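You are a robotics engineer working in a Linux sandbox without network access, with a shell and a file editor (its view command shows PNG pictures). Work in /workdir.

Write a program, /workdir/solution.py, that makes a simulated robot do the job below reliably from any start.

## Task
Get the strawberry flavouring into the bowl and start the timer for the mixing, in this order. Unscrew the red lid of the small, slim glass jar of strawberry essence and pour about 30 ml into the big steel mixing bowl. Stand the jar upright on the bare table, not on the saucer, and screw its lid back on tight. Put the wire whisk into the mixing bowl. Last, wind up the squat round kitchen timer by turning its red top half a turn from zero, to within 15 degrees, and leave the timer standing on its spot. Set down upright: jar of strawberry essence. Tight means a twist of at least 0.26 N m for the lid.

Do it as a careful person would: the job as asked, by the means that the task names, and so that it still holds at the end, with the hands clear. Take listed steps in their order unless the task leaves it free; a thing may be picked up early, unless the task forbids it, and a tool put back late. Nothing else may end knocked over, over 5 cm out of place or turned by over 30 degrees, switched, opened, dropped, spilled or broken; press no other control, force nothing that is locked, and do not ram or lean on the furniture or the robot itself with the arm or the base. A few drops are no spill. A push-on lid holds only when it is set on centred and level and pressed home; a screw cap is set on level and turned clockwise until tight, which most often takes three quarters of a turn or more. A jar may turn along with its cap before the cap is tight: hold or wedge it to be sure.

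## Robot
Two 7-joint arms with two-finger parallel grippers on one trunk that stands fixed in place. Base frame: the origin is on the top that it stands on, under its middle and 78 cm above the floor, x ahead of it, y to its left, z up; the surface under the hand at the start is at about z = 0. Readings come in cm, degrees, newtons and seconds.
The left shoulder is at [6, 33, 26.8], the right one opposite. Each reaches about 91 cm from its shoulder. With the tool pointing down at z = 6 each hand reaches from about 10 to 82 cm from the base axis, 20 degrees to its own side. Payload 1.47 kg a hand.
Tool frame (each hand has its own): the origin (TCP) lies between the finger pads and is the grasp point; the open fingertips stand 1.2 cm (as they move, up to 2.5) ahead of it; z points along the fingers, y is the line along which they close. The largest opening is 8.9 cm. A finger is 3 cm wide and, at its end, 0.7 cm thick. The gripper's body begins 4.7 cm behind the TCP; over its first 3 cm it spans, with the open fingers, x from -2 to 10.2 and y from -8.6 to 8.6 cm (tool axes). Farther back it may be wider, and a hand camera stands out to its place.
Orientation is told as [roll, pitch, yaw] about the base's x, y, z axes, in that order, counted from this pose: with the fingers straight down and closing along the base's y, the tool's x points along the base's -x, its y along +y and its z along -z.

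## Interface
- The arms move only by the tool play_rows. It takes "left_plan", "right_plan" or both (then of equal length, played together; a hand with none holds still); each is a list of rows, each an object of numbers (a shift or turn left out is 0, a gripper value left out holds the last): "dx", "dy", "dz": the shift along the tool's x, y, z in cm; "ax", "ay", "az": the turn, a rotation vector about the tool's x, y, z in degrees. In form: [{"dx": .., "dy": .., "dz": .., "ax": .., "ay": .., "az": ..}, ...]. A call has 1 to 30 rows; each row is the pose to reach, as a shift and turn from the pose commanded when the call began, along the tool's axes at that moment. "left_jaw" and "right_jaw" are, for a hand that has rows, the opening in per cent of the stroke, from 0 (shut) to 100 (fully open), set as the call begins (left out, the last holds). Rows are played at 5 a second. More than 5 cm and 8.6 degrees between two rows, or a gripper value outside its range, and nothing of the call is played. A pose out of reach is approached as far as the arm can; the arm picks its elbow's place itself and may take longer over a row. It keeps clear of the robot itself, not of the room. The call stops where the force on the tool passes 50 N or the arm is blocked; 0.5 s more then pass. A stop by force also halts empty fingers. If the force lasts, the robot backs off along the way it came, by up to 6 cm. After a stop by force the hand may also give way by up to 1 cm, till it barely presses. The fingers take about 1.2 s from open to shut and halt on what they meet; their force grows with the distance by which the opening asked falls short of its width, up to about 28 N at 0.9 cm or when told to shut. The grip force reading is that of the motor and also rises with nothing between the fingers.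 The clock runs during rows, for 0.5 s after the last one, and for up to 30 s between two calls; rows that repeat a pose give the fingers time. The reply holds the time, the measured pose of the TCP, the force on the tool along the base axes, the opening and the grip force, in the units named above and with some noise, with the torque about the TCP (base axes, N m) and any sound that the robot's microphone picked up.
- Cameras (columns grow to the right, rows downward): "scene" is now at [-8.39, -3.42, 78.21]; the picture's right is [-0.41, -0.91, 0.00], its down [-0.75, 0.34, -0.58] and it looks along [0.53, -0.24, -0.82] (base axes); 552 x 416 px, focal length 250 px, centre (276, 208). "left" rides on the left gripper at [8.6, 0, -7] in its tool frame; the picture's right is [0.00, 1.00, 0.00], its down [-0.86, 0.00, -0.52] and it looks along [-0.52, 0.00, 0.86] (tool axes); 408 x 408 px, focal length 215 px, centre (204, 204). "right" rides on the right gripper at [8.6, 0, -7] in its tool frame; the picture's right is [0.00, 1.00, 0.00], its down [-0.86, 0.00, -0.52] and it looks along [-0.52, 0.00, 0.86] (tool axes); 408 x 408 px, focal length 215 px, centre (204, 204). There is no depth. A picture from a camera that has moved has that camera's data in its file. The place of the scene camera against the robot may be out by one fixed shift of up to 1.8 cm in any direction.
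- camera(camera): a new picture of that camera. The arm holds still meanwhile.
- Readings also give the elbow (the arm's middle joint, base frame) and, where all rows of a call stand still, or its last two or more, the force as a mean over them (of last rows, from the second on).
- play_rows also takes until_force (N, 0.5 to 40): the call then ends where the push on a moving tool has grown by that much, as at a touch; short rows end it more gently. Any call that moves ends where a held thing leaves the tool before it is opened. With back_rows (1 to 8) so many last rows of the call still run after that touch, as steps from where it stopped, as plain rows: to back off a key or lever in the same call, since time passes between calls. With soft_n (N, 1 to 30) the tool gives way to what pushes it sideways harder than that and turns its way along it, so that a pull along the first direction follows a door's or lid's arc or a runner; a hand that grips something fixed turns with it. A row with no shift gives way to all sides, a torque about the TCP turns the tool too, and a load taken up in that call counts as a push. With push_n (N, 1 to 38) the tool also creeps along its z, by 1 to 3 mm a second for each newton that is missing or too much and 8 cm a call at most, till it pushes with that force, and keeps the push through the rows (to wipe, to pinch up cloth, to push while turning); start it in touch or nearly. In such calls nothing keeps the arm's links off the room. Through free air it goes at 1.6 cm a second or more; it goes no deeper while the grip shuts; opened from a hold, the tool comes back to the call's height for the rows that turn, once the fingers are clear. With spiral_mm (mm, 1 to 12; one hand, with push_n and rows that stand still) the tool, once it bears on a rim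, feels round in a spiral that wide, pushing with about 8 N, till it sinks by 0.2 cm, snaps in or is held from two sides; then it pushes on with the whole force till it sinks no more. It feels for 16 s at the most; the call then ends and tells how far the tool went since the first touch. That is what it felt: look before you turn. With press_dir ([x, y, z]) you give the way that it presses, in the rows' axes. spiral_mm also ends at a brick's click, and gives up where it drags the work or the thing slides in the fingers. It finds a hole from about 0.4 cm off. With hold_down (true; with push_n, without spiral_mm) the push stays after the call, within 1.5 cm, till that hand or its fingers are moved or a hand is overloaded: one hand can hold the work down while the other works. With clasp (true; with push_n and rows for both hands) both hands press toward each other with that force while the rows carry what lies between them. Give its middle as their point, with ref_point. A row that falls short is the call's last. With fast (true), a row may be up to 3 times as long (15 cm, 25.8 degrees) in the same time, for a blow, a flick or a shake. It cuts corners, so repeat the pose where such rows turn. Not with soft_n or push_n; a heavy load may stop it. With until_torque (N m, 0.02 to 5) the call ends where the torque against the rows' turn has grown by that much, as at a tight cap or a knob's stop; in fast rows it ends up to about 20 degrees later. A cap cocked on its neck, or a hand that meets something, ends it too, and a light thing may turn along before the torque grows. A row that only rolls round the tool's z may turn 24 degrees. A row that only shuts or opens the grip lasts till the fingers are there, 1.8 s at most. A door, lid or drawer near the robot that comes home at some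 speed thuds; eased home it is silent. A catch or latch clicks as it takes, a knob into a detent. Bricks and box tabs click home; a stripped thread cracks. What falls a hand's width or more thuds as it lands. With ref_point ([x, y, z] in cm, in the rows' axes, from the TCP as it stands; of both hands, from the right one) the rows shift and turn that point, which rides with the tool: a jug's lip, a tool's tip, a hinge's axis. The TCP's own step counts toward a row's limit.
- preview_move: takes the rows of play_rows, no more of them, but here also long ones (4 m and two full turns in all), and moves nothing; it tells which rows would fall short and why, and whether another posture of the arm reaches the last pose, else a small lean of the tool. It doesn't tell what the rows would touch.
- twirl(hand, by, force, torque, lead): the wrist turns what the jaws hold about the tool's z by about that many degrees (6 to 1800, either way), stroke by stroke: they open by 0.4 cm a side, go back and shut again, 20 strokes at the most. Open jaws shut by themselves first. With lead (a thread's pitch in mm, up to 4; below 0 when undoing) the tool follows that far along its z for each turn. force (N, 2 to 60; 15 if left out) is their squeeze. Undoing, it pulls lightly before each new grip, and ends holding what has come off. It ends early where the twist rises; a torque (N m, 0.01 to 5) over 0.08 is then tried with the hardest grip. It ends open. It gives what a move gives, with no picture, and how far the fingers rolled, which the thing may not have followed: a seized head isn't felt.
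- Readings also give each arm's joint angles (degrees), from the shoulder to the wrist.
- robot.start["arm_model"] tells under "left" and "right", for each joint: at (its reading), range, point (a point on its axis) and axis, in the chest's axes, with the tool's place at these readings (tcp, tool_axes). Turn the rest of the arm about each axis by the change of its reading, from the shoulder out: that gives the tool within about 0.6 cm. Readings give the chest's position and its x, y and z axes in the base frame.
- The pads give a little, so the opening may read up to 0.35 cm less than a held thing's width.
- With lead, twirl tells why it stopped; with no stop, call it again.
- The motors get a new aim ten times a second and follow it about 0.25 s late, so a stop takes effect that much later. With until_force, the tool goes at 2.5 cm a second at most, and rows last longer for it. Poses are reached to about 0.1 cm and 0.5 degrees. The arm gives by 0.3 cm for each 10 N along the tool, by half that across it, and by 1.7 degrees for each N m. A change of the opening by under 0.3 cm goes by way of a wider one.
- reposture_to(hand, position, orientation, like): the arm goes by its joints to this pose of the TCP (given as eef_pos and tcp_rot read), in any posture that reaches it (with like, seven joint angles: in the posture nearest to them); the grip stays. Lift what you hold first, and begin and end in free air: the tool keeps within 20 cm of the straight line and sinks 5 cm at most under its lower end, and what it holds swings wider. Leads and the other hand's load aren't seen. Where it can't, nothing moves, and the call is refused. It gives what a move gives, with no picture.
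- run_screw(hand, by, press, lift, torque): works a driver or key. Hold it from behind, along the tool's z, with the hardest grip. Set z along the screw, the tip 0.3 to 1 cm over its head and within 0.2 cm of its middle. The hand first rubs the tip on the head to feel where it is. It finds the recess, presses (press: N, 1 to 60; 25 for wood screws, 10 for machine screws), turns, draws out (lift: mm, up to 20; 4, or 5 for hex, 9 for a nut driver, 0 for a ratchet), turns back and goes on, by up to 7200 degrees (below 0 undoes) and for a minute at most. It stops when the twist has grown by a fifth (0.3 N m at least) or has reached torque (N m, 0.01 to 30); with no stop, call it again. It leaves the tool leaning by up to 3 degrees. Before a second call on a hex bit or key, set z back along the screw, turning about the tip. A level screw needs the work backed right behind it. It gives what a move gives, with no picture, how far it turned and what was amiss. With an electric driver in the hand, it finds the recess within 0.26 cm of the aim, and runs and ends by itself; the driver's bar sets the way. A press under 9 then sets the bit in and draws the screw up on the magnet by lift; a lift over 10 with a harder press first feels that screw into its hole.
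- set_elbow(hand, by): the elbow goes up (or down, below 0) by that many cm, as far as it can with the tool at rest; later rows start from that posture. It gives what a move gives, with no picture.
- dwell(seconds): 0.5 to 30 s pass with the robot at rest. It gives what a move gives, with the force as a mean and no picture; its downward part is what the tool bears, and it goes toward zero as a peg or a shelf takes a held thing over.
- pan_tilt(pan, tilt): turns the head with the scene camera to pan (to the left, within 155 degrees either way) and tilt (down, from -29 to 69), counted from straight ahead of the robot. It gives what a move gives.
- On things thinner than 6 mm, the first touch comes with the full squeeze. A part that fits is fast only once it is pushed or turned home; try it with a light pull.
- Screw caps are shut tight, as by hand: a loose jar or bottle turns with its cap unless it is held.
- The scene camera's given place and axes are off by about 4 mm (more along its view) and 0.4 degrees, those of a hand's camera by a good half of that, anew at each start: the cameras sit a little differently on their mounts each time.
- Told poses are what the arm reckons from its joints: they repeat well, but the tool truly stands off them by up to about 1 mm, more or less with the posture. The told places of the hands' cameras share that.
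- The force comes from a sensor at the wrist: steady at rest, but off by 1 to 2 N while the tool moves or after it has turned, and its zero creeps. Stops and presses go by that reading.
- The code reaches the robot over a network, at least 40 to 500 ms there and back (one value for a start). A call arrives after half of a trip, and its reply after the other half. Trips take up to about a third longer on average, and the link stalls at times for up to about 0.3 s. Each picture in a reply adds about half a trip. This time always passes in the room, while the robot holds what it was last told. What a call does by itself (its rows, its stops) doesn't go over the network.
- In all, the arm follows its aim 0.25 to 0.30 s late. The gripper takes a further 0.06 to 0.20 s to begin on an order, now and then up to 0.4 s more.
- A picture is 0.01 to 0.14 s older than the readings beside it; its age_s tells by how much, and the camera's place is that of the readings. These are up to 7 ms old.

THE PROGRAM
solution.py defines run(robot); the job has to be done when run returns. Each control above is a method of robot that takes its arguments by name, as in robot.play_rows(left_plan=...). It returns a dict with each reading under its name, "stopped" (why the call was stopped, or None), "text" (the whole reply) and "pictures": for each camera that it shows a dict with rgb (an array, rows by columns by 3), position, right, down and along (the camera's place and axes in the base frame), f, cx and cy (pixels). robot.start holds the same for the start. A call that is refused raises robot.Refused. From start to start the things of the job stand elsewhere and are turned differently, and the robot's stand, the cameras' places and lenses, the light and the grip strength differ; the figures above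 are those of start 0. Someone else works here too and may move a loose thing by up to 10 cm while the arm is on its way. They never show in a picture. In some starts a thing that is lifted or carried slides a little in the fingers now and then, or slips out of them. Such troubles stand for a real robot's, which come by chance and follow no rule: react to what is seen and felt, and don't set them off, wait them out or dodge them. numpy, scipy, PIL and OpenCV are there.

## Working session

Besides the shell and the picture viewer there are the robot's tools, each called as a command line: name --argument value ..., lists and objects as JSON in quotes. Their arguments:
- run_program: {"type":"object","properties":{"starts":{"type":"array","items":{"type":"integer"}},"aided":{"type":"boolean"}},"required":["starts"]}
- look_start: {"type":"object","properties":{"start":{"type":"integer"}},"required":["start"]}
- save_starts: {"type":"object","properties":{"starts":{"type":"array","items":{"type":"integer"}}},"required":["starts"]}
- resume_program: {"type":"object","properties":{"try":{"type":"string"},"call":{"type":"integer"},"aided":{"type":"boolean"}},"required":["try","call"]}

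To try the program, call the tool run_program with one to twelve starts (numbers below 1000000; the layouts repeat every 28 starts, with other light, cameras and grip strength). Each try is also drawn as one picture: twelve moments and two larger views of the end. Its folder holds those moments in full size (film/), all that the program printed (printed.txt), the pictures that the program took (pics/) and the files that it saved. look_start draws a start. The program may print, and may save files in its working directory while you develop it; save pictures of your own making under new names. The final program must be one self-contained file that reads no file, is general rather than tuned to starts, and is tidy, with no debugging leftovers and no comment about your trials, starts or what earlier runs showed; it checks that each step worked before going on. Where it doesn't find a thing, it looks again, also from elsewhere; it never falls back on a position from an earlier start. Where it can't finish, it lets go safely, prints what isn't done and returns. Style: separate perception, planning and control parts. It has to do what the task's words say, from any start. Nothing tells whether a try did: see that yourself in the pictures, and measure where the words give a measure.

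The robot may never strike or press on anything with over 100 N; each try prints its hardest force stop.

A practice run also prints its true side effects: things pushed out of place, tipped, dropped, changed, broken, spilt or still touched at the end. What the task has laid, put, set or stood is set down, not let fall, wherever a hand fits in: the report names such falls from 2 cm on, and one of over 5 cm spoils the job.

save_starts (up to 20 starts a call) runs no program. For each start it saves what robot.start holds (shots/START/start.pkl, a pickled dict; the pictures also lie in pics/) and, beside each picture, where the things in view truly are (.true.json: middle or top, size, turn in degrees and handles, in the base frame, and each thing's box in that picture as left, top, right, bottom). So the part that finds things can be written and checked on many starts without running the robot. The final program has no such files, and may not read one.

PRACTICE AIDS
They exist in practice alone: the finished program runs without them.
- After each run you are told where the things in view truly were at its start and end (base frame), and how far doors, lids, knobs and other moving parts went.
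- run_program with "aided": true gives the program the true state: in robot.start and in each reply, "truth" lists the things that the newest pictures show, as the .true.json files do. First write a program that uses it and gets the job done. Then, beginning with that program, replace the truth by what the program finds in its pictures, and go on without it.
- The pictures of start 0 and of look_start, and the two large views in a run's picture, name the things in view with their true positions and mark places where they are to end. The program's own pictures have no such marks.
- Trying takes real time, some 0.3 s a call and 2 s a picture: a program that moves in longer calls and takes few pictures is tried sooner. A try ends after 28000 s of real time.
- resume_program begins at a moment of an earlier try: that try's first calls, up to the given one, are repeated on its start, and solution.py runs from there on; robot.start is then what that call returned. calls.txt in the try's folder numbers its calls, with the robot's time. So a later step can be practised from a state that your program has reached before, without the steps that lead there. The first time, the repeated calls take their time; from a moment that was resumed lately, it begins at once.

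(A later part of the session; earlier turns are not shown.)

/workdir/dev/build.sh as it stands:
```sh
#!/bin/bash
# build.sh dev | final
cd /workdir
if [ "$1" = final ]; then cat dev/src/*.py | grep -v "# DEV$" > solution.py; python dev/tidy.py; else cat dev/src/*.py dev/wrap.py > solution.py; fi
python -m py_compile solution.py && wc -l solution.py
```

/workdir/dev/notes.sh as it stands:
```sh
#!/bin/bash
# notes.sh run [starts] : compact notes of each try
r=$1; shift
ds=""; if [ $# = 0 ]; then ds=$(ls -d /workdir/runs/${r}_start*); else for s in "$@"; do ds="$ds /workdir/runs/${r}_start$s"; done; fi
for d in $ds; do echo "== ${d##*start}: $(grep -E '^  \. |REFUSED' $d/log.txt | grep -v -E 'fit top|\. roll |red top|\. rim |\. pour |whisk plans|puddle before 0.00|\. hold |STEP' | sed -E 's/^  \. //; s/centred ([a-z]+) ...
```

```bash
cd /workdir; dev/notes.sh 032 2>/dev/null | head -120
```

```text
== 164: whisk [43.85 11.55 1.4 ] 0 1.50;c-jar;res 0.11;c-jar;res 0.07;pull 220 -5.87;pull 275 -0.46;lid on 0;puddle 0.75;stood [0. -0.03 0.02];neck 0.86;c-lid;res 0.01;seat [0.07 -0.09 -0.04];lid on 0.64;c-jar;res 0.05;screw 55.14 False;screw 110.28 False;screw 165.12 False;screw 220.26 False;screw 250.51 True;tight 0.44;whisk plan right 75 37.51;whisk fit [43.86 11.75 1.4 ] -2 0.44 0.25;whisk fit [43.66 11.75 1.4 ] 0 0.46 0.26;whisk down [-0.16 -0.02 -0.85];in bowl [50.61 -28.89 14.81] 36 0.28;c-timer;res 0.03;wound 91.30;wound 182.50;
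== 169: whisk [47.35 16.8 1.4 ] 0 1.50;c-jar;res 0.09;c-jar;res 0.03;pull 220 -5.78;pull 275 -0.33;lid on 0;puddle 0.74;stood [-0.04 -0.06 -0.03];neck 0.90;c-lid;res 0.11;seat [-0.15 -0.08 1.13];spiral [0.14 -0.22 0. ];lid on 0.74;c-jar;res 0.06;screw 55.15 False;screw 109.89 False;screw 164.74 False;screw 219.69 False;screw 250.43 True;tight 0.43;whisk plan right 55 0.39;whisk fit [48.12 16.35 1.4 ] -4 0.39 0.15;whisk fit [48.31 16.44 1.4 ] 0 0.48 0.17;whisk down [-0.11 0.07 -0.3 ];in bowl [40.51 -10.4 15.46] 0 0.23;c-timer;res 0.20;wound 91;wound 182.20;
== 170: whisk [50.15 11.9 1.4 ] 0 1.45;c-jar;res 0.14;c-jar;res 0.03;pull 225 -7.04;pull 300 -2.07;lid on 0;puddle 0.73;stood [-0.01 -0.03 0.47];neck 0.95;c-lid;res 0.09;seat [-0.05 -0.07 -0.01];lid on 0.74;c-jar;res 0.09;screw 75.09 False;screw 150.47 False;screw 225.86 False;screw 251.65 True;tight 0.45;whisk plan right 65 19.68;whisk fit [50.27 10.69 1.4 ] -4 0.29 0.14;whisk fit [50.34 11.28 1.4 ] -7 0.38 0.12;whisk down [-0.1 0.04 -0.56];in bowl [43.66 -19.64 15.24] 24 0.24;c-timer;res 0.15;wound 182.70;
== 171: whisk [50.85 16.1 1.4 ] 0 1.50;c-jar;res 0.20;c-jar;res 0.15;pull 220 -5.55;pull 275 -0.32;lid on 0;puddle 0.73;stood [-0.03 -0.01 -0.04];neck 0.88;c-lid;res 0.28;seat [-0.05 -0.01 1.13];spiral [0.35 0.1 -0.02];lid on 0.72;c-jar;res 0.23;screw 55.05 False;screw 109.81 False;screw 164.56 False;screw 219.61 False;screw 248.77 True;tight 0.45;whisk plan right 55 14.06;whisk fit [50.87 16.24 1.4 ] -6 0.46 0.15;whisk fit [43.69 16.7 1.4 ] -2 0.41 0.31;whisk plan right 65 -10.94;whisk fit [41.8 16.84 1.4 ] 0 0.47 0.24;whisk fit [41.7 16.84 1.4 ] 0 0.47 0.20;whisk down [0.03 0.04 -0.36];in bowl [50.09 -16.26 14.59] 348 0.35;c-timer;res 0.14;wound 182.50;
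== 172: whisk [51.25 7.94 1.4 ] 8 1.38;c-jar;res 0.06;c-jar;res 0.02;pull 225 -6.61;pull 270 -6.80;pull 315 -0.16;lid on 0;puddle 0.76;stood [0.01 0.05 0.08];neck 0.88;c-lid;res 0.04;seat [-0.08 0.08 0.01];lid on 0.70;c-jar;res 0.05;screw 55.06 False;screw 109.93 False;screw 165.09 False;screw 220.15 False;screw 250.11 True;tight 0.44;whisk plan right 65 14.34;whisk fit [52.62 7.53 1.4 ] -4 0.40 0.10;whisk fit [52.51 7.83 1.4 ] 1 0.49 0.16;whisk down [-0.03 0.09 -0.21];in bowl [49.76 -22.32 15.24] 12 0.36;c-timer;res 0.03;wound 91.10;wound 182.50;
== 173: whisk [52.25 10.85 1.4 ] 0 1.46;c-jar;res 0.09;c-jar;res 0.08;pull 195 -5.63;pull 260 -5.57;pull 325 -0.99;lid on 0.01;puddle 0.72;stood [-0.02 -0.03 -0.01];neck 0.86;c-lid;res 0.22;seat [-0.12 -0.07 1.17];spiral [-0.18 -0.15 0.06];lid on 0.81;c-jar;res 0.17;screw 64.83 False;screw 129.76 False;screw 194.89 False;screw 248.92 True;tight 0.44;whisk plan right 65 41.91;whisk fit [52.61 10.27 1.4 ] -6 0.45 0.11;whisk fit [52.52 10.47 1.4 ] 1 0.50 0.16;whisk down [0.07 0.06 -0.11];in bowl [50.01 -25.92 14.37] 42 0.32;c-timer;res 0.19;wound 60.50;wound 121.40;wound 182.30;
== 174: whisk [52.25 13.3 1.4 ] 0 1.46;c-jar;res 0.11;c-jar;res 0.02;pull 220 -6.07;pull 275 -0.33;lid on 0;puddle 0.71;stood [0.01 0. 0.01];neck 0.87;c-lid;res 0.09;seat [0.04 -0.07 1.15];spiral [-0.05 0.23 0. ];lid on 0.74;c-jar;res 0.12;screw 44.61 False;screw 89.51 False;screw 134.32 False;screw 178.83 False;screw 223.54 False;screw 249.25 True;tight 0.45;whisk plan right 55 14.82;whisk fit [52.65 13.29 1.4 ] -2 0.41 0.13;whisk fit [52.65 13.39 1.4 ] -2 0.44 0.15;whisk down [0.17 0.12 -0.78];in bowl [56.96 -19.2 14.37] 18 0.30;c-timer;res 0.12;wound 182.70;
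== 175: whisk [47. 8.4 1.4] 0 1.46;c-jar;res 0.06;c-jar;res 0.05;pull 220 -4.79;pull 275 -1.13;lid on 0;puddle 0.73;stood [0. -0.05 -0.02];neck 0.89;c-lid;res 0.04;seat [0.14 -0.01 0. ];lid on 0.85;c-jar;res 0.12;screw 54.79 False;screw 109.77 False;screw 164.96 False;screw 219.94 False;screw 247.23 True;tight 0.46;whisk plan right 65 6.90;whisk fit [47.62 7.82 1.4 ] 2 0.46 0.20;whisk fit [47.52 7.82 1.4 ] 0 0.50 0.24;whisk down [0.15 0.02 -0.17];in bowl [51.93 -27.76 14.59] 12 0.30;c-timer;res 0.22;wound 91.40;wound 182.30;
== 176: whisk [45.72 12.11 1.4 ] 8 1.50;c-jar;res 0.06;c-jar;res 0.04;pull 210 -7.87;pull 245 -5.78;pull 280 0.05;lid on 0.01;puddle 0.75;stood [0.04 0.03 0.1 ];neck 0.85;c-lid;res 0.05;seat [-0.05 -0. 1.13];spiral [0.1 -0.16 -0.02];lid on 1;c-jar;res 0.15;screw 89.97 False;screw 179.64 False;screw 249.20 True;tight 0.44;whisk plan right 75 -8.55;whisk fit [46.33 11.93 1.4 ] 2 0.53 0.32;whisk fit [46.33 11.72 1.4 ] 0 0.49 0.32;whisk down [0.11 0.07 -0.79];in bowl [43.07 -15.9 14.15] 354 0.29;c-timer;res 0.30;wound 182.50;
== 177: whisk [45.42 11.72 1.4 ] 8 1.49;c-jar;res 0.02;c-jar;res 0.06;pull 220 -6.76;pull 275 -0.80;lid on 0;puddle 0.75;stood [0. 0.01 0. ];neck 0.89;c-lid;res 0.10;seat [0.06 -0.01 0. ];lid on 0.81;c-jar;res 0.01;screw 55.25 False;screw 110.40 False;screw 165.66 False;screw 221.11 False;screw 253.06 True;tight 0.44;whisk plan right 75 -7.67;whisk fit [45.21 12.11 1.4 ] 2 0.48 0.22;whisk fit [45.21 12.01 1.4 ] 1 0.47 0.21;whisk down [-0.02 -0.09 0.27];in bowl [39.56 -16.63 14.59] 354 0.33;c-timer;res 0.26;wound 45.60;wound 90.80;wound 136.50;wound 182.40;
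== 178: whisk [51.55 12.25 1.4 ] 0 1.42;c-jar;res 0.03;c-jar;res 0.04;pull 225 -5.86;pull 300 -0.19;lid on 0;puddle 0.74;stood [-0. -0.01 0.01];neck 0.92;c-lid;res 0.05;seat [-0.17 0.03 1.16];spiral [-0.19 -0.16 0.06];lid on 0.63;c-jar;res 0.08;screw 74.78 False;screw 149.55 False;screw 224.33 False;screw 249.10 True;tight 0.42;whisk plan right 65 19.02;whisk fit [52.72 11.82 1.4 ] -4 0.42 0.12;whisk fit [47.41 12.63 1.4 ] 1 0.32 0.29;whisk plan right 75 19.02;whisk fit [44.11 12.78 1.4 ] 1 0.53 0.24;whisk fit [44.21 12.68 1.4 ] 0 0.49 0.31;whisk down [0.12 0.07 0.64];in bowl [45.58 -19.99 14.48] 18 0.24;c-timer;res 0.04;wound 182.40;
== 179: whisk [42.45 11.9 1.4 ] 0 1.50;c-jar;res 0.09;c-jar;res 0.01;pull 220 -6.40;pull 275 -0.44;lid on 0.01;puddle 0.73;stood [-0.03 -0.02 0.05];neck 0.80;c-lid;res 0.08;seat [0.11 -0.1 0.01];lid on 0.75;c-jar;res 0.12;screw 54.68 False;screw 109.46 False;screw 164.15 False;screw 219.03 False;screw 249.91 True;tight 0.43;whisk plan right 75 -12.27;whisk fit [42.96 11.87 1.4 ] 2 0.42 0.22;whisk fit [42.78 11.43 1.4 ] -8 0.41 0.28;whisk down [-0.03 -0.02 -0.33];in bowl [44.92 -18.69 15.13] 348 0.33;c-timer;res 0.18;wound 182.50;
```

```bash
cd /workdir; dev/build.sh final; sed -n 1,420p solution.py
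```

```text
1827 solution.py
"""Pours strawberry essence into the mixing bowl, shuts its jar, puts the whisk into the bowl and winds the timer.

The parts, from top to bottom:
  models      the sizes of the things, geometry, and the robot's body
  perception  finds the things in the pictures and keeps track of them (View, Table)
  planning    chooses hands, spots and postures with room to move (plan_...)
  control     moves the arms (Arm, Rig) and does the steps, each with its check and its way to try again (Job)

Lengths are in cm, angles in degrees, forces in N and twists in N m, all in the base frame unless said otherwise.
"""

import contextlib
import copy
import math
from collections import namedtuple
from functools import partial

import cv2
import numpy as np
from numpy.linalg import norm
from scipy import ndimage, optimize
from scipy.spatial.transform import Rotation


# ---------------------------------------------------------------- models: the things

JAR_RADIUS, JAR_HEIGHT, MOUTH_RADIUS = 2.15, 10.0, 1.6
LID_RADIUS, LID_HEIGHT, CAPPED_HEIGHT = 1.95, 1.8, 10.4
LID_RINGS = ((0.0, 1.75), (-0.2, 1.95), (-1.8, 1.95))     # (height from the top, radius)
THREAD_PITCH, LOOSE_LID = 0.3, 0.25                       # a loose lid sits this much higher than a tight one
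SAUCER_RADIUS, SAUCER_FLOOR, SAUCER_RIM = 7.5, 0.6, 2.0
BOWL_RADIUS, BOWL_HEIGHT, BOWL_FLOOR = 12.9, 12.5, 0.7
TIMER_RADIUS, TIMER_HEIGHT = 3.1, 5.9
TIMER_RINGS = ((0.0, 2.0), (-0.4, 2.75), (-1.0, 3.1))
WHISK_HANDLE, HANDLE_RADIUS, HANDLE_HEIGHT = 11.2, 1.1, 1.4
WHISK_TIP, HEAD_RADIUS = 22.4, 2.75                       # the tip is counted from the handle's middle
WHISK_PITCH = 4.5                                         # lying on the table, its head is the higher end
WHISK_SLOPE = 33.0                                        # leaning in the bowl, its head is the lower end
CLUTTER_HEIGHT = 6.0


# ---------------------------------------------------------------- models: geometry

UP = np.array([0.0, 0.0, 1.0])
FINGERS_DOWN = np.diag([-1.0, 1.0, -1.0])
Pose = namedtuple("Pose", "p R")


class Trouble(Exception):
    """A step did not work out; the message says what was seen or felt."""


class Lost(Trouble):
    """A thing is not at its last place, and has to be looked for."""


class Slipped(Lost):
    """A thing has left the fingers that held it."""


def turn(rotvec):
    return Rotation.from_rotvec(np.asarray(rotvec, float), degrees=True).as_matrix()


def rotvec(R):
    return Rotation.from_matrix(R).as_rotvec(degrees=True)


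def wrap(angle):
    return (angle + 180.0) % 360.0 - 180.0


def heading(angle):
    """Level unit vector(s) at this azimuth."""
    a = np.radians(angle)
    return np.stack([np.cos(a), np.sin(a), np.zeros_like(a)], -1)


def tilted(bearing, dip):
    """The unit vector along a bearing that dips below the level."""
    return heading(bearing) * math.cos(math.radians(dip)) - UP * math.sin(math.radians(dip))


def azimuth(v):
    return math.degrees(math.atan2(v[1], v[0]))


def at(place, z):
    return np.array([place[0], place[1], z], float)


def gap(a, b):
    """Distance of two places, seen from above."""
    return math.hypot(a[0] - b[0], a[1] - b[1])


def downward(yaw):
    """Fingers down; the hand's camera stands out toward the azimuth yaw + 180."""
    return turn(UP * yaw) @ FINGERS_DOWN


def sideways(bearing, dip):
    """Fingers along the bearing and dipping below the level, camera on top."""
    return turn(heading(bearing + 90) * (dip - 90)) @ downward(bearing + 180)


def lathe(place, rings):
    """Points on level circles, given as (height, radius), round an upright axis."""
    return np.vstack([at(place, z) + heading(np.arange(0, 360, 5.0)) * radius for z, radius in rings])


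def shifted(pose, by):
    return Pose(pose.p + by, pose.R)


def between(start, waypoints, step, angle):
    """Poses through the waypoints, at most step cm and angle degrees apart."""
    poses = []
    for end in waypoints:
        swing = rotvec(start.R.T @ end.R)
        n = max(1, math.ceil(max(norm(end.p - start.p) / step, norm(swing) / angle)))
        poses += [Pose(start.p + (end.p - start.p) * i / n, start.R @ turn(swing * i / n))
                  for i in range(1, n + 1)]
        start = end
    return poses


def rolling(point, first, last, step, lead=0.0):
    """Poses of a hand that points down and rolls from yaw to yaw, rising by lead cm for each left turn."""
    yaws = np.linspace(first, last, 1 + max(1, math.ceil(abs(last - first) / step)))[1:]
    return [Pose(point + UP * lead * (yaw - first) / 360, downward(yaw)) for yaw in yaws]


def pose_in(reading, hand):
    R = Rotation.from_euler("xyz", reading[hand + "_tcp_rot"], degrees=True).as_matrix()
    return Pose(np.array(reading[hand + "_eef_pos"], float), R @ FINGERS_DOWN)


# ---------------------------------------------------------------- models: the robot's body

HANDS = ("left", "right")
FULL_OPENING = 8.88
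JOINT_MARGIN = np.array([8, 8, 8, 2, 8, 8, 8])


def finger_reach(opening):
    """How far the fingertips stand ahead of the TCP."""
    return float(np.interp(opening, [2.2, 4.4, 6.2, FULL_OPENING], [2.5, 2.38, 2.05, 1.2]))


def hand_balls(opening):
    """The hand as balls (x, y, z, radius) in the tool frame."""
    tip, half = finger_reach(opening), opening / 2
    balls = [(8.85, 0, -7.5, 1.8), (6, 0, -9, 1.3), (0, 0, -7, 2.6)]
    for s in (-1, 1):
        balls += [(x, s * (half + 0.45), tip - z, 0.8) for x in (-0.8, 0.8) for z in (0.7, 2, 3.3)]
        balls += [(0, s * (half + 1.3), tip - 4.7, 1.5), (0, s * (half + 2.6), -4.6, 1.6),
                  (0, s * 3.2, -7, 2.6), (0, s * 1.5, -10, 3.7)]
    balls += [(0, 0, -z, 4.3) for z in range(13, 27, 3)]
    return np.array(balls, float)


def placed(balls, pose):
    return np.column_stack([balls[:, :3] @ pose.R.T + pose.p, balls[:, 3]])


def rod(a, b, radius):
    n = 2 + int(norm(np.subtract(b, a)) / (0.6 * radius))
    return np.column_stack([np.linspace(a, b, n), np.full(n, radius)])


def ball_gap(a, b):
    return (norm(a[:, None, :3] - b[None, :, :3], axis=-1) - a[:, None, 3] - b[None, :, 3]).min()


def post(place, radius, height):
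    """An upright cylinder that stands on the table."""
    return [place[0], place[1], radius, height]


def post_gap(balls, posts):
    aside = norm(balls[:, None, :2] - posts[:, :2], axis=-1) - posts[:, 2]
    above = balls[:, None, 2] - posts[:, 3]
    outside = np.hypot(np.maximum(aside, 0), np.maximum(above, 0)) + np.minimum(np.maximum(aside, above), 0)
    return (outside - balls[:, 3:]).min(initial=99.0)


class Linkage:
    """Forward and inverse kinematics of one arm."""

    def __init__(self, start, hand):
        model, chest = start["arm_model"][hand], np.array(start["chest position"], float)
        self.told = np.array(model["at"], float)
        self.low, self.high = np.array(model["range"], float).T
        self.points = np.array(model["point"], float) + chest
        self.axes = np.array(model["axis"], float)
        self.axes /= norm(self.axes, axis=1)[:, None]
        self.skews = [np.cross(np.eye(3), axis) for axis in self.axes]
        u, _, v = np.linalg.svd(np.array(model["tool_axes"], float).T)
        self.tool = Pose(np.array(model["tcp"], float) + chest, u @ v)
        self.shoulder = self.points[0]
        self.sense = -np.sign(self.axes[6] @ self.tool.R[:, 2])

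    def yaw(self, pose, q):
        """The yaw of a hand that points down, counted on with the last joint so that it does not wrap."""
        near = azimuth(pose.p - self.shoulder) + 180 + self.sense * q[6]
        return near + wrap(azimuth(pose.R[:, 1]) - 90 - near)

    def forward(self, q):
        """The tool's pose, and a point and the axis of each joint."""
        R, t, points, axes = np.eye(3), np.zeros(3), np.empty((7, 3)), np.empty((7, 3))
        for i, (a, k) in enumerate(zip(np.radians(q - self.told), self.skews)):
            points[i], axes[i] = R @ self.points[i] + t, R @ self.axes[i]
            R = R + R @ k @ (math.sin(a) * np.eye(3) + (1 - math.cos(a)) * k)
            t = points[i] - R @ self.points[i]
        return Pose(R @ self.tool.p + t, R @ self.tool.R), points, axes

    def solve(self, pose, q, easy=False):
        """Joint angles near q for a pose, or None; with easy, the elbow is drawn upward."""
        q = np.array(q, float)
        for k in range(45):
            tool, points, axes = self.forward(q)
            error = np.r_[pose.p - tool.p, 20 * np.radians(rotvec(pose.R @ tool.R.T))]
            size, easing = norm(error), easy and k < 15
            if size < 0.05 and not easing:
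                return q
            J = np.vstack([np.cross(axes, tool.p - points).T, 20 * axes.T])
            inverse = J.T @ np.linalg.inv(J @ J.T + np.eye(6))
            step = np.degrees(inverse @ error) * min(1.0, 10 / max(size, 1e-9))
            if easing:
                step -= (np.eye(7) - inverse @ J)[:, 2] * 0.6 * q[2]
            q = np.clip(q + step, self.low + JOINT_MARGIN, self.high - JOINT_MARGIN)
        return None

    def follow(self, poses, q):
        """Joint angles along a path, or None where the arm cannot keep to it."""
        track = []
        for pose in poses:
            onward = self.solve(pose, q)
            if onward is None or np.abs(onward - q).max() > 50:
                return None
            track.append(q := onward)
        return track

    def postures(self, pose):
        """Elbow-up postures for a pose, those with the most play in the wrist first."""
        reach = pose.p - 25 * pose.R[:, 2] - self.shoulder
        swing = azimuth(reach) * self.axes[0, 2]
        across = np.cross(heading(azimuth(reach)), pose.R[:, 2])[2] * self.axes[0, 2]
        found = []
        for roll in (-120, 0, 120):
            q = self.solve(pose, [swing, 0, 0, 120, 90 * across, 65, roll], easy=True)
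            sound = q is not None and abs(q[2]) < 45 and q[5] > 10 and abs(q[0] - swing) < 60
            if sound and all(np.abs(q - other).max() > 30 for other in found):
                found.append(q)
        return sorted(found, key=lambda q: abs(q[4]) + abs(q[6]))

    def balls(self, q, opening, play=0.0):
        """The arm, from its shoulder out, as balls in the base frame, with some play for the elbow's place."""
        tool, points, axes = self.forward(q)
        shoulder, upper, elbow, wrist = points[1:5]
        forearm = wrist + axes[4] * ((elbow - wrist) @ axes[4])
        back, halfway = tool.p - 25 * tool.R[:, 2], 0.45 * (upper - shoulder)
        hump, knee = shoulder + 7 * axes[1], elbow - 7 * axes[3]
        return np.vstack([
            placed(hand_balls(opening), tool), rod(back, wrist, 4.6),
            rod(back - 3 * axes[5], wrist - 5 * axes[5], 4.2), rod(wrist, forearm, 5.0 + play),
            rod(forearm, knee, 5.2 + play), rod(knee, elbow, 5.2 + play), rod(upper, shoulder + halfway, 5.4),
            rod(hump + halfway, hump, 5.0), rod(hump, shoulder, 5.6), rod(shoulder, at(shoulder, 2), 5.6)])


def trunk_balls():
    """The stand of the head: foot, clamp and pole."""
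    return np.vstack([rod([0, 0, 0], [0, 0, 2], 5.5), rod([1, 0, 10], [-8, 0, 10], 3.3),
                      rod([-5, 0, 12], [-11, 0, 70], 2.8)])


# ---------------------------------------------------------------- perception

TABLE = (0.0, 90.0, -45.0, 45.0)      # x and y limits of the part that is looked at
NEAR, FAR = 13.0, 35.0                # how far from its last place a thing is looked for, at first and at most


class View:
    """A picture with its camera, and which of its pixels the robot does not cover."""

    def __init__(self, picture, robot_balls):
        self.rgb = np.asarray(picture["rgb"], np.float32)
        self.eye = np.array(picture["position"], float)
        self.axes = np.array([picture["right"], picture["down"], picture["along"]], float)
        self.f, self.centre = float(picture["f"]), np.array([picture["cx"], picture["cy"]], float) - 0.5
        height, width = self.rgb.shape[:2]
        v, u = np.mgrid[:height:2, :width:2]
        rays = np.stack([u - self.centre[0], v - self.centre[1], np.full(u.shape, self.f)], -1) @ self.axes
        self.rays = (rays / norm(rays, axis=-1, keepdims=True)).astype(np.float32)
        self.open = ~self.covered(robot_balls + [0, 0, 0, 0.35])
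        top = self.rgb[self.open] if self.open.any() else self.rgb.reshape(-1, 3)
        self.rgb /= np.maximum(np.median(top, axis=0), 1.0)
        smooth = cv2.GaussianBlur(self.rgb, (0, 0), 0.7)
        self.red = self.rgb[..., 0] - self.rgb[..., 1:].max(axis=-1)
        red, green, blue = np.moveaxis(smooth / (smooth.sum(axis=-1, keepdims=True) + 0.15), -1, 0)
        self.redness = red - np.maximum(2 * green - blue, blue)
        self.warmth = (red - blue) * (red > green - 0.02)
        self.colour = np.ptp(smooth, axis=-1) / (smooth.sum(axis=-1) + 0.3)
        self.shade = np.log(smooth.mean(axis=-1) + 0.15)
        self.detail = self.shade - cv2.GaussianBlur(self.shade, (0, 0), 3.0)

    def covered(self, balls):
        """The pixels that these balls cover."""
        mask = np.zeros(self.rays.shape[:2], bool)
        for *middle, radius in balls:
            line = (middle - self.eye).astype(np.float32)
            if norm(line) > radius + 2.0:
                mask |= self.rays @ line > math.sqrt(line @ line - radius ** 2)
        return mask.repeat(2, 0).repeat(2, 1)[:self.rgb.shape[0], :self.rgb.shape[1]]

    def without(self, posts, taper=1.0):
        """This view with the pixels closed that show any of these posts, which may taper toward their feet."""
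        other, mask = copy.copy(self), np.zeros(self.open.shape, np.uint8)
        for x, y, radius, height in posts:
            corners = lathe((x, y), ((0, taper * radius + 0.5), (height + 0.3, radius + 0.5)))
            ahead = corners[(corners - self.eye) @ self.axes[2] > 1.0]
            if len(ahead) > 2:
                cv2.fillConvexPoly(mask, cv2.convexHull(np.clip(self.pixels(ahead), -9999, 9999).astype(np.int32)), 1)
        other.open = self.open & (mask == 0)
        return other

    def pixels(self, points):
        local = (np.asarray(points, float) - self.eye) @ self.axes.T
        return self.centre + self.f * local[..., :2] / np.maximum(local[..., 2:], 1e-3)

    def read(self, image, pixels):
        """Values of an image at a 2D array of pixels, zero outside it."""
        pixels = np.clip(pixels, -10, 5000).astype(np.float32)
        return cv2.remap(image.astype(np.float32), pixels[..., 0], pixels[..., 1], cv2.INTER_LINEAR)

    def flat(self, image, points):
        """An image laid on a 2D array of points, and where it is valid there."""
        pixels = self.pixels(points)
        return self.read(image, pixels), self.read(self.open, pixels) > 0.99


def sheet(limits, z, cell):
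    """A level grid of points."""
    x, y = np.meshgrid(np.arange(limits[0], limits[1], cell), np.arange(limits[2], limits[3], cell),
                       indexing="ij")
    return np.stack([x, y, np.full(x.shape, z)], -1)


def around(place, reach):
    """The limits of a square round a place, or those of the table where there is no place."""
    return TABLE if place is None else (place[0] - reach, place[0] + reach, place[1] - reach, place[1] + reach)


def within(points, limits, avoid=()):
    """Which points lie inside the limits and outside the (place, radius) circles to avoid."""
    x, y = points[..., 0], points[..., 1]
    inside = (x >= limits[0]) & (x <= limits[1]) & (y >= limits[2]) & (y <= limits[3])
    for place, radius in avoid:
        inside &= np.hypot(x - place[0], y - place[1]) > radius
    return inside


def stencil(reach, cell):
    n = int(reach / cell) + 1
    return np.mgrid[-n:n + 1, -n:n + 1] * cell


def sweep(image, kernel):
    return cv2.filter2D(image.astype(np.float32), -1, kernel.astype(np.float32), borderType=cv2.BORDER_CONSTANT)


def peak(score, points):
    index = np.unravel_index(np.argmax(score), score.shape)
    return points[index], float(score[index])


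def edge_lines(view, points, cell, faint):
    """Edge directions on a level grid as doubled angles (cos, sin), and where they are valid."""
    shade, valid = view.flat(view.shade, points)
    valid = ndimage.binary_erosion(valid, iterations=2)
    gx, gy = np.gradient(cv2.GaussianBlur(shade, (0, 0), 0.6), cell)
    weight = valid / (gx ** 2 + gy ** 2 + faint ** 2)
    return (gx ** 2 - gy ** 2) * weight, 2 * gx * gy * weight, valid


def find_red_top(views, height, radius, limits, posts, least):
    """The middle of a round red top of this radius at this height, outside the posts; or None."""
    cell = 0.25
    points = sheet(limits, height, cell)
    r = np.hypot(*stencil(radius + 1.8, cell))
    disc, ring = r < 0.9 * radius, (r > radius + 0.4) & (r < radius + 1.5)
    total, seen = 0.0, 0.0
    for view in views:
        red, valid = view.flat(np.clip((view.redness - 0.05) / 0.05, 0, 1), points)
        gaudy, _ = view.flat(np.clip((view.colour - 0.1) / 0.1, 0, 1), points)
        total += sweep(red * valid, disc) / disc.sum() - sweep(gaudy * valid, ring) / ring.sum()
        seen += sweep(valid, disc) / disc.sum()
    free = within(points, limits, zip(posts, posts[:, 2]))
    place, score = peak(free * total / (seen + 0.2 * len(views)), points)
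    return place if score > least else None


def fit_red_top(view, top, rings):
    """The middle of a round red top, from its outline on the side away from the table, or None."""
    circle = heading(np.arange(0, 360, 5.0))
    shape = np.vstack([circle * radius + UP * z for z, radius in rings])
    top = np.array(top, float)
    for span in (1.2, 0.5, 0.35):
        middle, scale = view.pixels(top), view.f / ((top - view.eye) @ view.axes[2])
        upward = azimuth(view.pixels(top + UP) - middle)
        normals = heading(upward + np.linspace(-105, 105, 43))[:, :2]
        outline = view.pixels(top + shape)
        contacts = np.argmax(normals @ outline.T, axis=1)
        steps = np.linspace(-span, span, 41) * scale
        probes = outline[contacts][:, None] + steps[None, :, None] * normals[:, None]
        profile = view.read(view.red, probes)
        inside, outside = profile[:, :8].max(axis=1), profile[:, -3:].mean(axis=1)
        level = (inside + outside) / 2
        last = np.clip(40 - np.argmax(profile[:, ::-1] > level[:, None], axis=1), 0, 39)
```

```bash
cd /workdir; sed -n 420,830p solution.py
```

```text
        last = np.clip(40 - np.argmax(profile[:, ::-1] > level[:, None], axis=1), 0, 39)
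        a, b = (profile[np.arange(len(last)), last + k] for k in (0, 1))
        offsets = steps[last] + (steps[1] - steps[0]) * (a - level) / np.maximum(a - b, 1e-6)
        good = (inside > 0.15) & (outside < 0.4 * inside) & (view.read(view.open, probes).min(axis=1) > 0.99)
        if good.sum() < 20:
            return None
        slopes = [np.sum((view.pixels(top + shape[contacts] + 0.01 * axis) - outline[contacts]) * normals, axis=1)
                  for axis in np.eye(3)[:2]]
        A = np.column_stack([100 * slopes[0], 100 * slopes[1], np.full(len(normals), scale)])[good]
        fit = optimize.least_squares(lambda x: A @ x - offsets[good], np.zeros(3), loss="cauchy", f_scale=0.5)
        top[:2] += fit.x[:2]
    return top if abs(fit.x[2]) < 0.5 and np.median(np.abs(fit.fun)) < 0.05 * scale else None


def without_bias(sightings, yaws):
    """From sightings at two yaws: the true place, and the camera's own error, which turns with the hand."""
    first, second = (turn(UP * yaw)[:2, :2] for yaw in yaws)
    bias = at(np.linalg.solve(first - second, (sightings[0] - sightings[1])[:2]), 0.0)
    return sightings[0] - turn(UP * yaws[0]) @ bias, bias


def red_share(view, points):
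    """The share of a 2D array of points that looks red."""
    return float((view.flat(view.redness, points)[0] > 0.12).mean())


def lid_share(view, jar):
    """How much is seen of the near side of a lid on this jar."""
    side = heading(azimuth(view.eye - jar) + np.linspace(-65, 65, 27)) * LID_RADIUS
    return red_share(view, np.array([at(jar, JAR_HEIGHT + dz) + side for dz in (0.1, 0.25, 0.4)]))


def puddle_share(view, bowl):
    """How much of the bowl's floor is red."""
    return red_share(view, sheet(around(bowl, 3.0), BOWL_FLOOR, 0.3))


def neck_patterns(view, mouths):
    """What the glass of the open jar's rim and thread looks like, for each supposed middle of its mouth."""
    toward = azimuth(view.eye - mouths.mean(axis=0))
    wall = [heading(toward + np.linspace(-80, 80, 25)) * MOUTH_RADIUS + z * UP for z in np.arange(-1.6, 0, 0.07)]
    rim = [heading(toward + np.linspace(0, 360, 50)) * (MOUTH_RADIUS + dr) for dr in np.arange(-0.4, 0.3, 0.1)]
    patterns = view.read(view.detail, view.pixels(mouths[:, None] + np.vstack(wall + rim)))
    patterns -= patterns.mean(axis=1, keepdims=True)
    return patterns / (norm(patterns, axis=1, keepdims=True) + 1e-6)


def fit_neck(view, pattern, near):
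    """The middle of the mouth whose neck once showed this pattern in the same grip, or None."""
    for reach, cell in ((2.0, 0.06), (0.1, 0.02)):
        mouths = sheet(around(near, reach), JAR_HEIGHT, cell).reshape(-1, 3)
        near, score = peak(neck_patterns(view, mouths) @ pattern, mouths)
    return near if score > 0.35 else None


def find_rim(views, height, radius, limits, last):
    """The middle of a level round rim, or None. Away from its last place, a rim has to show more clearly."""
    cell = 0.4
    points = sheet(limits + np.array([-1, 1, -1, 1]) * (radius + 1), height, cell)
    x, y = stencil(radius + 1, cell)
    ring = np.exp(-0.5 * ((np.hypot(x, y) - radius + 0.2) / 0.35) ** 2)
    ring /= ring.sum()
    double = 2 * np.arctan2(y, x)
    total, seen = 0.0, 0.0
    for view in views:
        cos, sin, valid = edge_lines(view, points, cell, 0.08)
        total += sweep(cos, ring * np.cos(double)) + sweep(sin, ring * np.sin(double))
        seen += sweep(valid, ring)
    away = within(points, limits, [] if last is None else [(last, 3.0)])
    scores = total / (seen + 0.35) * within(points, limits) - 0.1 * away
    place, score = peak(scores, points)
    return place if score > 0.3 else None


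class Strip:
    """A grid laid along a direction, for means over rectangles beside each of its points."""

    def __init__(self, middle, bearing, dip, reach, cell):
        along, aside = stencil(reach, cell)[..., None]
        self.points = middle + along * tilted(bearing, dip) + aside * heading(bearing + 90)
        self.cell = cell

    def mean(self, layer, along, aside):
        size = [round((b - a) / self.cell / 2) * 2 + 1 for a, b in (aside, along)]
        shift = [-round((a + b) / self.cell / 2) for a, b in (along, aside)]
        return np.roll(cv2.blur(layer.astype(np.float32), size), shift, (0, 1))


def whisk_likeness(views, strip):
    """From afar, a whisk shows as a bright colourless bar with lengthwise edges, and wires ahead of it."""
    half, shine, layers, seen = WHISK_HANDLE / 2, 0.0, 0.0, 0.0
    spans = ((0.4 - half, 0), (0, half - 0.4))
    for view in views:
        shade, _ = view.flat(view.shade, strip.points)
        gaudy, _ = view.flat(np.clip((view.colour - 0.06) / 0.08, 0, 1), strip.points)
        crosswise, _, valid = edge_lines(view, strip.points, strip.cell, 0.12)
        contrasts = [strip.mean(shade, span, (-0.6, 0.6)) - strip.mean(shade, span, side)
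                     for span in spans for side in ((-2.0, -1.1), (1.1, 2.0))]
        whole = strip.mean(valid, (-half, half), (-2.0, 2.0)) > 0.95
        shine = np.maximum(shine, np.min(contrasts, axis=0) * whole)
        layers, seen = layers + np.array([-crosswise, gaudy * valid]), seen + valid
    lengthwise, gaudy = layers / (np.maximum(seen, 1.5) + 0.3)
    handle = np.minimum(*[strip.mean(lengthwise, span, (-1.2, 1.2)) for span in spans])
    wires = np.minimum(*[strip.mean(lengthwise, (half + a, half + a + 4), (-1.3, 1.3)) for a in (1, 5)])
    marks = np.clip([shine / 0.15, handle / 0.3, wires / 0.12], 0, 1.5)
    return marks.prod(axis=0) ** (1 / 3) - 6 * strip.mean(gaudy, (-half, half), (-3.2, 3.2))


def handle_likeness(view, strip):
    """From close by, the round steel handle shows as strong lengthwise streaks that end at its rear."""
    half, width = WHISK_HANDLE / 2, (-0.8, 0.8)
    streaks, wires = (-edge_lines(view, strip.points, strip.cell, faint)[0] for faint in (0.7, 0.15))
    gaudy, _ = view.flat(np.clip((view.colour - 0.06) / 0.08, 0, 1), strip.points)
    body = np.sqrt(np.clip([strip.mean(streaks, span, width) for span in ((-half, 0), (0, half))], 0, 1).prod(axis=0))
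    flanks = sum(strip.mean(streaks, (-half, half), side) for side in ((-2.4, -1.2), (1.2, 2.4)))
    end = strip.mean(streaks, (-half, 2.5 - half), width) - strip.mean(streaks, (-2.5 - half, -half), width)
    ahead = np.clip(strip.mean(wires, (half + 1, half + 7), (-1.3, 1.3)) / 0.2, 0, 1)
    return (body + (end - flanks) / 2) * ahead - strip.mean(gaudy, (-half, half), width)


def handle_symmetry(view, strip):
    """The handle's highlights and edges, and the wires that leave it, lie mirrored about its axis."""
    slope = np.gradient(view.flat(view.shade, strip.points)[0], strip.cell, axis=1)
    slope /= np.hypot(slope, 1.5)
    mirrored = sum(-np.roll(slope, k, 1) * np.roll(slope, -k, 1) for k in range(1, round(HANDLE_RADIUS / strip.cell)))
    return strip.mean(mirrored, (-WHISK_HANDLE / 2, WHISK_HANDLE / 2 + 4), (0, 0))


def leaning_likeness(view, strip):
    """In the bowl, the whisk shows against the smooth steel as the two edges of its handle and a fan of wires."""
    half, lines = WHISK_HANDLE / 2, -edge_lines(view, strip.points, strip.cell, 0.15)[0]
    handle = np.minimum(*[strip.mean(lines, (-2, half), side) for side in ((-1.4, -0.6), (0.6, 1.4))])
    wires = np.min([strip.mean(lines, (half + a, half + a + 4), (-width, width))
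                    for a, width in ((1, 1.0), (5, 1.6), (9, 2.2))], axis=0)
    flanks = sum(strip.mean(np.clip(lines, 0, 1), (0, half + 4), side) for side in ((-3.6, -2.4), (2.4, 3.6))) / 2
    return np.sqrt(np.clip([handle - flanks, wires - flanks], 0, 1).prod(axis=0))


def jar_likeness(views, strip):
    """The shut jar on its side shows in all views as a bar of red and cream, with the lid across the end ahead."""
    half, width, layers, seen = CAPPED_HEIGHT / 2, (-1.6, 1.6), 0.0, 0.0
    for view in views:
        warm, valid = view.flat(np.clip((view.warmth - 0.015) / 0.025, 0, 1), strip.points)
        red, _ = view.flat(np.clip((view.redness - 0.05) / 0.1, 0, 1), strip.points)
        gaudy, _ = view.flat(np.clip((view.colour - 0.06) / 0.08, 0, 1), strip.points)
        layers, seen = layers + np.array([warm, red, np.maximum(warm, gaudy)]) * valid, seen + valid
    warm, red, tinted = (layers / np.maximum(seen, 1)) ** 3
    body = np.minimum(*[strip.mean(warm, span, width) for span in ((-half, 0), (0, half))])
    flanks = sum(strip.mean(tinted, (-half, half), side) for side in ((-3.3, -2.3), (2.3, 3.3)))
    ends = sum(strip.mean(tinted, span, width) for span in ((-half - 2, -half - 0.5), (half + 0.5, half + 2)))
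    lid = strip.mean(red, (half - LID_HEIGHT, half), width) - strip.mean(red, (1 - half, 0), width) / 2
    return np.sqrt(np.clip([body - (flanks + ends) / 3, lid], 0, 1).prod(axis=0))


def best_strip(measure, middle, reach, cell, bearings, dip=0.0):
    """The place, score and bearing at which a measure of strips is highest."""
    found = []
    for bearing in bearings:
        strip = Strip(middle, bearing, dip, reach + WHISK_HANDLE + 5, cell)
        inside = within(strip.points, TABLE) & ~within(strip.points, TABLE, [(middle, reach)])
        found.append((*peak(np.where(inside, measure(strip), -1), strip.points), bearing))
    return max(found, key=lambda match: match[1])


def find_whisk(views):
    """The middle of the whisk's handle and the bearing of its head, anywhere on the table, or None."""
    measure = partial(whisk_likeness, views)
    place, score, bearing = best_strip(measure, at((40, 0), HANDLE_HEIGHT), 55, 0.35, range(0, 360, 8))
    if score < 1.05:
        return None
    place, _, bearing = best_strip(measure, place, 2.0, 0.2, bearing + np.arange(-6, 7, 2))
    return place, wrap(bearing)


def fit_whisk(view, middle, axis):
    """The middle of the whisk's handle and the bearing of its head in a close view, near this line or turned round."""
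    measure = partial(handle_likeness, view)
    place, score, bearing = best_strip(measure, middle, NEAR, 0.2, azimuth(axis) + np.arange(-64, 65, 8))
    reverse = best_strip(measure, place, 8.0, 0.2, bearing + np.arange(164, 197, 8))
    if reverse[1] > 1.15 * score:
        place, score, bearing = reverse
    if score < 0.15:
        return None
    place, _, bearing = best_strip(measure, place, 1.5, 0.1, bearing + np.arange(-6, 7, 2))
    place, _, bearing = best_strip(partial(handle_symmetry, view), place, 0.5, 0.1, bearing + np.arange(-7, 8))
    return place, wrap(bearing)


def whisk_in_bowl(bowl, bearing):
    """The middle of the handle and the axis of a whisk with its head on the bowl's floor and its handle on the rim."""
    axis = tilted(bearing, WHISK_SLOPE)
    return at(bowl, BOWL_FLOOR + HEAD_RADIUS) + 4.0 * heading(bearing) - (WHISK_TIP - HEAD_RADIUS) * axis, axis


def find_leaning_whisk(view, bowl):
    """The middle of the handle and the axis of the whisk, if the view shows it leaning in the bowl; or None."""
    matches = [best_strip(partial(leaning_likeness, view), whisk_in_bowl(bowl, bearing)[0], 2.5, 0.2, [bearing],
                          WHISK_SLOPE) for bearing in range(0, 360, 6)]
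    place, score, bearing = max(matches, key=lambda match: match[1])
    (middle, axis), side = whisk_in_bowl(bowl, bearing), heading(bearing + 90)
    return (middle + side * ((place - middle) @ side), axis) if score > 0.2 else None


def find_lying_jar(views, near, reach, bearings):
    """The middle of the shut jar, if it lies on its side, and the bearing of its lid; or None."""
    measure = partial(jar_likeness, views)
    place, score, bearing = best_strip(measure, near, reach, 0.3, bearings)
    if score < 0.42:
        return None
    place, _, bearing = best_strip(measure, place, 1.0, 0.1, bearing + np.arange(-12, 13, 2))
    return place, wrap(bearing)


def find_clutter(views, known):
    """Posts that cover whatever else lies on the table: places that no view shows smooth and colourless."""
    views, masks = [view.without(known) for view in views], []
    for view in views:
        slope = np.hypot(*np.gradient(cv2.GaussianBlur(view.shade, (0, 0), 1.0)))
        masks.append(ndimage.binary_closing(((slope > 0.025) | (view.colour > 0.075)) & view.open, iterations=2))
    ground = sheet(TABLE, 0.0, 1.0)
    solid = np.zeros(ground.shape[:2], bool)
    for z in np.arange(1.5, CLUTTER_HEIGHT):
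        sights = [view.flat(mask, ground + z * UP) for view, mask in zip(views, masks)]
        busy = sum(valid & (share > 0.3) for share, valid in sights)
        solid |= (busy >= 3) & (busy == sum(valid for _, valid in sights))
    solid &= within(ground, TABLE, [(place, place[2] + 3.5) for place in known])
    solid = ndimage.binary_opening(ndimage.binary_fill_holes(solid), np.ones((2, 2)))
    return np.array([post(place, 1.2, CLUTTER_HEIGHT) for place in ground[::2, ::2][solid[::2, ::2]]]).reshape(-1, 4)


def whisk_balls(middle, axis):
    along = np.linspace(-WHISK_HANDLE / 2, WHISK_TIP - HEAD_RADIUS, 18)
    radius = np.interp(along, [WHISK_HANDLE / 2, WHISK_TIP - 6], [HANDLE_RADIUS, HEAD_RADIUS])
    return np.column_stack([middle + along[:, None] * axis, radius])


class Table:
    """Where the things were last seen: the middles of their tops and rims, and the whisk's line.

    The lid has a place of its own only while it is laid aside. A toppled jar is told by its middle and bearing.
    """

    SIZES = {"timer": (TIMER_RADIUS, TIMER_HEIGHT), "jar": (JAR_RADIUS, CAPPED_HEIGHT + SAUCER_FLOOR),
             "lid": (LID_RADIUS, LID_HEIGHT), "saucer": (SAUCER_RADIUS, SAUCER_RIM),
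             "bowl": (BOWL_RADIUS, BOWL_HEIGHT)}

    def __init__(self):
        self.timer = self.jar = self.lid = self.saucer = self.bowl = self.whisk = self.toppled = None
        self.clutter = np.zeros((0, 4))

    def missing(self):
        return [name for name in ("timer", "jar", "saucer", "bowl", "whisk") if getattr(self, name) is None]

    def posts(self, *but):
        """The known things as posts, all but the named ones."""
        posts = [post(getattr(self, name), *size) for name, size in self.SIZES.items()
                 if name not in but and getattr(self, name) is not None]
        if "whisk" not in but and self.whisk is not None:
            posts += [post(ball, ball[3], ball[2] + ball[3]) for ball in whisk_balls(*self.whisk)]
        return np.array(posts).reshape(-1, 4)

    def obstacles(self, *but):
        return np.vstack([self.posts(*but), self.clutter])

    def reaches(self, place):
        """Whether the table is known to reach this far ahead. Past the things on it there may be a wall."""
        return self.whisk is None or place[0] < max(x + radius for x, _, radius, _ in self.posts())

    def put(self, name, place):
        """Takes note of a round thing's place. The jar and its lid stand higher on the saucer than beside it."""
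        setattr(self, name, at(place, self.SIZES[name][1]))
        if self.jar is not None:
            self.jar = at(self.jar, self.floor(self.jar) + CAPPED_HEIGHT)
        if self.lid is not None:
            self.lid = at(self.lid, self.floor(self.lid) + LID_HEIGHT)

    def floor(self, place):
        """The height at which a small thing stands at this place."""
        return SAUCER_FLOOR * (self.saucer is not None and gap(place, self.saucer) < SAUCER_RADIUS - JAR_RADIUS)

    def find(self, name, views, near, reach=NEAR):
        """The place of a round thing in the views, or None. Things that it could be taken for are masked."""
        (radius, height), limits = self.SIZES[name], around(near, reach)
        if name in ("bowl", "saucer"):
            return find_rim([view.without(self.posts(name)) for view in views], height, radius, limits, near)
        views = [view.without(self.posts(name, "saucer", "bowl", "whisk")) for view in views]
        taken = self.obstacles(name, "saucer", "whisk")
        if name == "timer":
            return find_red_top(views, height - 0.6, radius - 0.1, limits, taken, 0.45)
        return find_red_top(views, height if near is None else near[2], LID_RADIUS, limits, taken, 0.33)

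    def spot(self, name, views, reach=NEAR):
        """Looks for a thing in the views, within reach of its last place if it has one; tells whether it was seen."""
        if name == "whisk":
            bowl = [] if self.bowl is None else [post(self.bowl, *self.SIZES["bowl"])]
            views = [view.without(self.posts(name, "saucer", "bowl")).without(bowl, 0.6) for view in views]
            found = find_whisk(views) if reach > NEAR else fit_whisk(views[0], *self.whisk)
            if found is None or not self.reaches(found[0]):
                return False
            self.whisk = found[0], tilted(found[1], -WHISK_PITCH)
            return True
        if name == "saucer":
            found = None if self.jar is None else self.find(name, views, self.jar)
        else:
            found = self.find(name, views, getattr(self, name), reach)
        if found is not None:
            self.put(name, found)
        return found is not None

    def spot_toppled(self, views, reach=NEAR):
        """Tells whether the views show the shut jar on its side. It lies higher across the saucer than beside it."""
        views = [view.without(self.posts("jar", "saucer", "bowl", "whisk")) for view in views]
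        if reach > NEAR:
            found = find_lying_jar(views, at(self.jar, JAR_RADIUS + 0.4), reach, range(0, 360, 12))
        else:
            found = find_lying_jar(views, self.toppled[0], reach, self.toppled[1] + np.arange(-48, 49, 12))
        self.toppled = None
        if found is not None and self.reaches(found[0]):
            self.toppled = at(found[0], JAR_RADIUS + 0.85 * (gap(found[0], self.saucer) < SAUCER_RADIUS)), found[1]
        return self.toppled is not None

    def refresh(self, views, *names):
        """Takes note of things that have been moved. One that is not seen is taken to be where it was."""
        for name in names:
            found = self.find(name, views, getattr(self, name))
            if found is not None and gap(found, getattr(self, name)) > 3.0:
                self.put(name, found)


# ---------------------------------------------------------------- planning

TRAVEL_HEIGHT, HOVER_HEIGHT = 34.0, 21.0
LID_OPENING, TIMER_OPENING, JAR_OPENING, LYING_OPENING, WHISK_OPENING = 5.2, 7.6, 7.2, 6.4, 3.3
LID_GRIP, TIMER_GRIP = 0.9, 0.1             # the TCP's height over the top that it grips
HOLD_HEIGHT, HOLD_DIP, HOLD_DEPTH, HOLD_BACK = 5.0, 12.0, 0.8, 3.0
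POUR_TILT, POUR_HEIGHT = 84.5, 18.5         # at this tilt the slim jar gives off 30 ml and stops by itself
JAR_LIFT, LID_LIFT = 17.5, 4.5
CARRY_HEIGHT = 24.0
SHARED_AREA = (14.0, 56.0, -34.0, 16.0)     # x and y limits of what both hands reach
LID_AREA = (12.0, 52.0, -36.0, 6.0)         # and of what the right hand reaches beside the holding arm
PARKED = np.array([75.0, -52, -46, 115, -36, 104, 32])  # an idle arm: high on its own side, elbow and shoulder out

Roll = namedtuple("Roll", "first last posture")         # yaws of a hand that points down; first to last is clockwise
Hold = namedtuple("Hold", "spot bearing posture")
RaisePlan = namedtuple("RaisePlan", "hand lean posture stand")
WhiskPlan = namedtuple("WhiskPlan", "hand dip posture bearing")


def doorway(linkage, pose):
    """The pose at travelling height from which a low pose is entered."""
    p = at(pose.p, max(pose.p[2], TRAVEL_HEIGHT))
    wrist = p - 25 * pose.R[:, 2] - linkage.shoulder
    excess = math.hypot(wrist[0], wrist[1]) - math.sqrt(max(62.0 ** 2 - wrist[2] ** 2, 0.0))
    return Pose(p - heading(azimuth(wrist)) * max(excess, 0.0), pose.R)


def strayed(planned, pose):
    """Whether a pose is too far from the one that a plan was made for."""
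    return gap(planned.p, pose.p) > 3.0 or norm(rotvec(planned.R.T @ pose.R)) > 15


def parked_balls(linkage):
    """A parked arm, with the margin that the robot keeps round it."""
    return linkage.balls(PARKED, FULL_OPENING) + [0, 0, 0, 2.2]


def room(balls, posts, bodies):
    """The smallest gap from balls to the posts and to other balls."""
    return min(post_gap(balls, posts), ball_gap(balls, bodies))


def plan_roll(linkage, point, opening, posts, bodies, spans, need=1.0):
    """The first of the spans through which a hand that points down at this point can roll freely, or None."""
    outward = azimuth(point - linkage.shoulder) + 180
    postures = linkage.postures(Pose(point, downward(outward)))
    ladder = [Pose(at(point, z), downward(outward)) for z in np.linspace(point[2], HOVER_HEIGHT, 3)]
    track = linkage.follow(ladder, postures[0]) if postures else None
    if track is None:
        return None
    rolls = np.arange(linkage.low[6] + 15, linkage.high[6] - 15, 5.0)
    gaps = np.array([min(room(linkage.balls(np.r_[q[:6], roll], opening), posts, bodies) for q in track)
                     for roll in rolls])
    for span in spans:
        n = span // 5
        worst = np.array([gaps[i:i + n + 1].min() for i in range(len(rolls) - n)])
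        middles = rolls[:len(worst)] + span / 2
        i = np.argmax(np.minimum(worst, 3.5) - 0.002 * np.abs(middles))
        if worst[i] >= need:
            yaw = outward + linkage.sense * (middles[i] - track[0][6])
            return Roll(yaw + span / 2, yaw - span / 2, np.r_[track[-1][:6], middles[i] + linkage.sense * span / 2])
    return None


def holding_pose(spot, bearing, back=0.0):
    """The hand round the body of a jar that stands on this spot, or drawn back from there."""
    R = sideways(bearing, HOLD_DIP)
    return Pose(at(spot, HOLD_HEIGHT) - HOLD_DEPTH * R[:, 2] - back * heading(bearing), R)


def holding_room(spot, bearing, posts):
    hand = hand_balls(JAR_OPENING)
    return min(post_gap(placed(hand, holding_pose(spot, bearing, back)), posts) for back in (0, HOLD_BACK))


def carrying_way(start, end, posts):
    """Places of the jar's foot on the straight way between two spots, just above whatever is under it."""
    way = np.linspace(at(start, 0), at(end, 0), 2 + int(gap(start, end)))
    near = norm(way[:, None, :2] - posts[:, :2], axis=-1) < posts[:, 2] + JAR_RADIUS + 2.5
    return way + UP * (1.2 + (near * posts[:, 3]).max(axis=1, keepdims=True))
```

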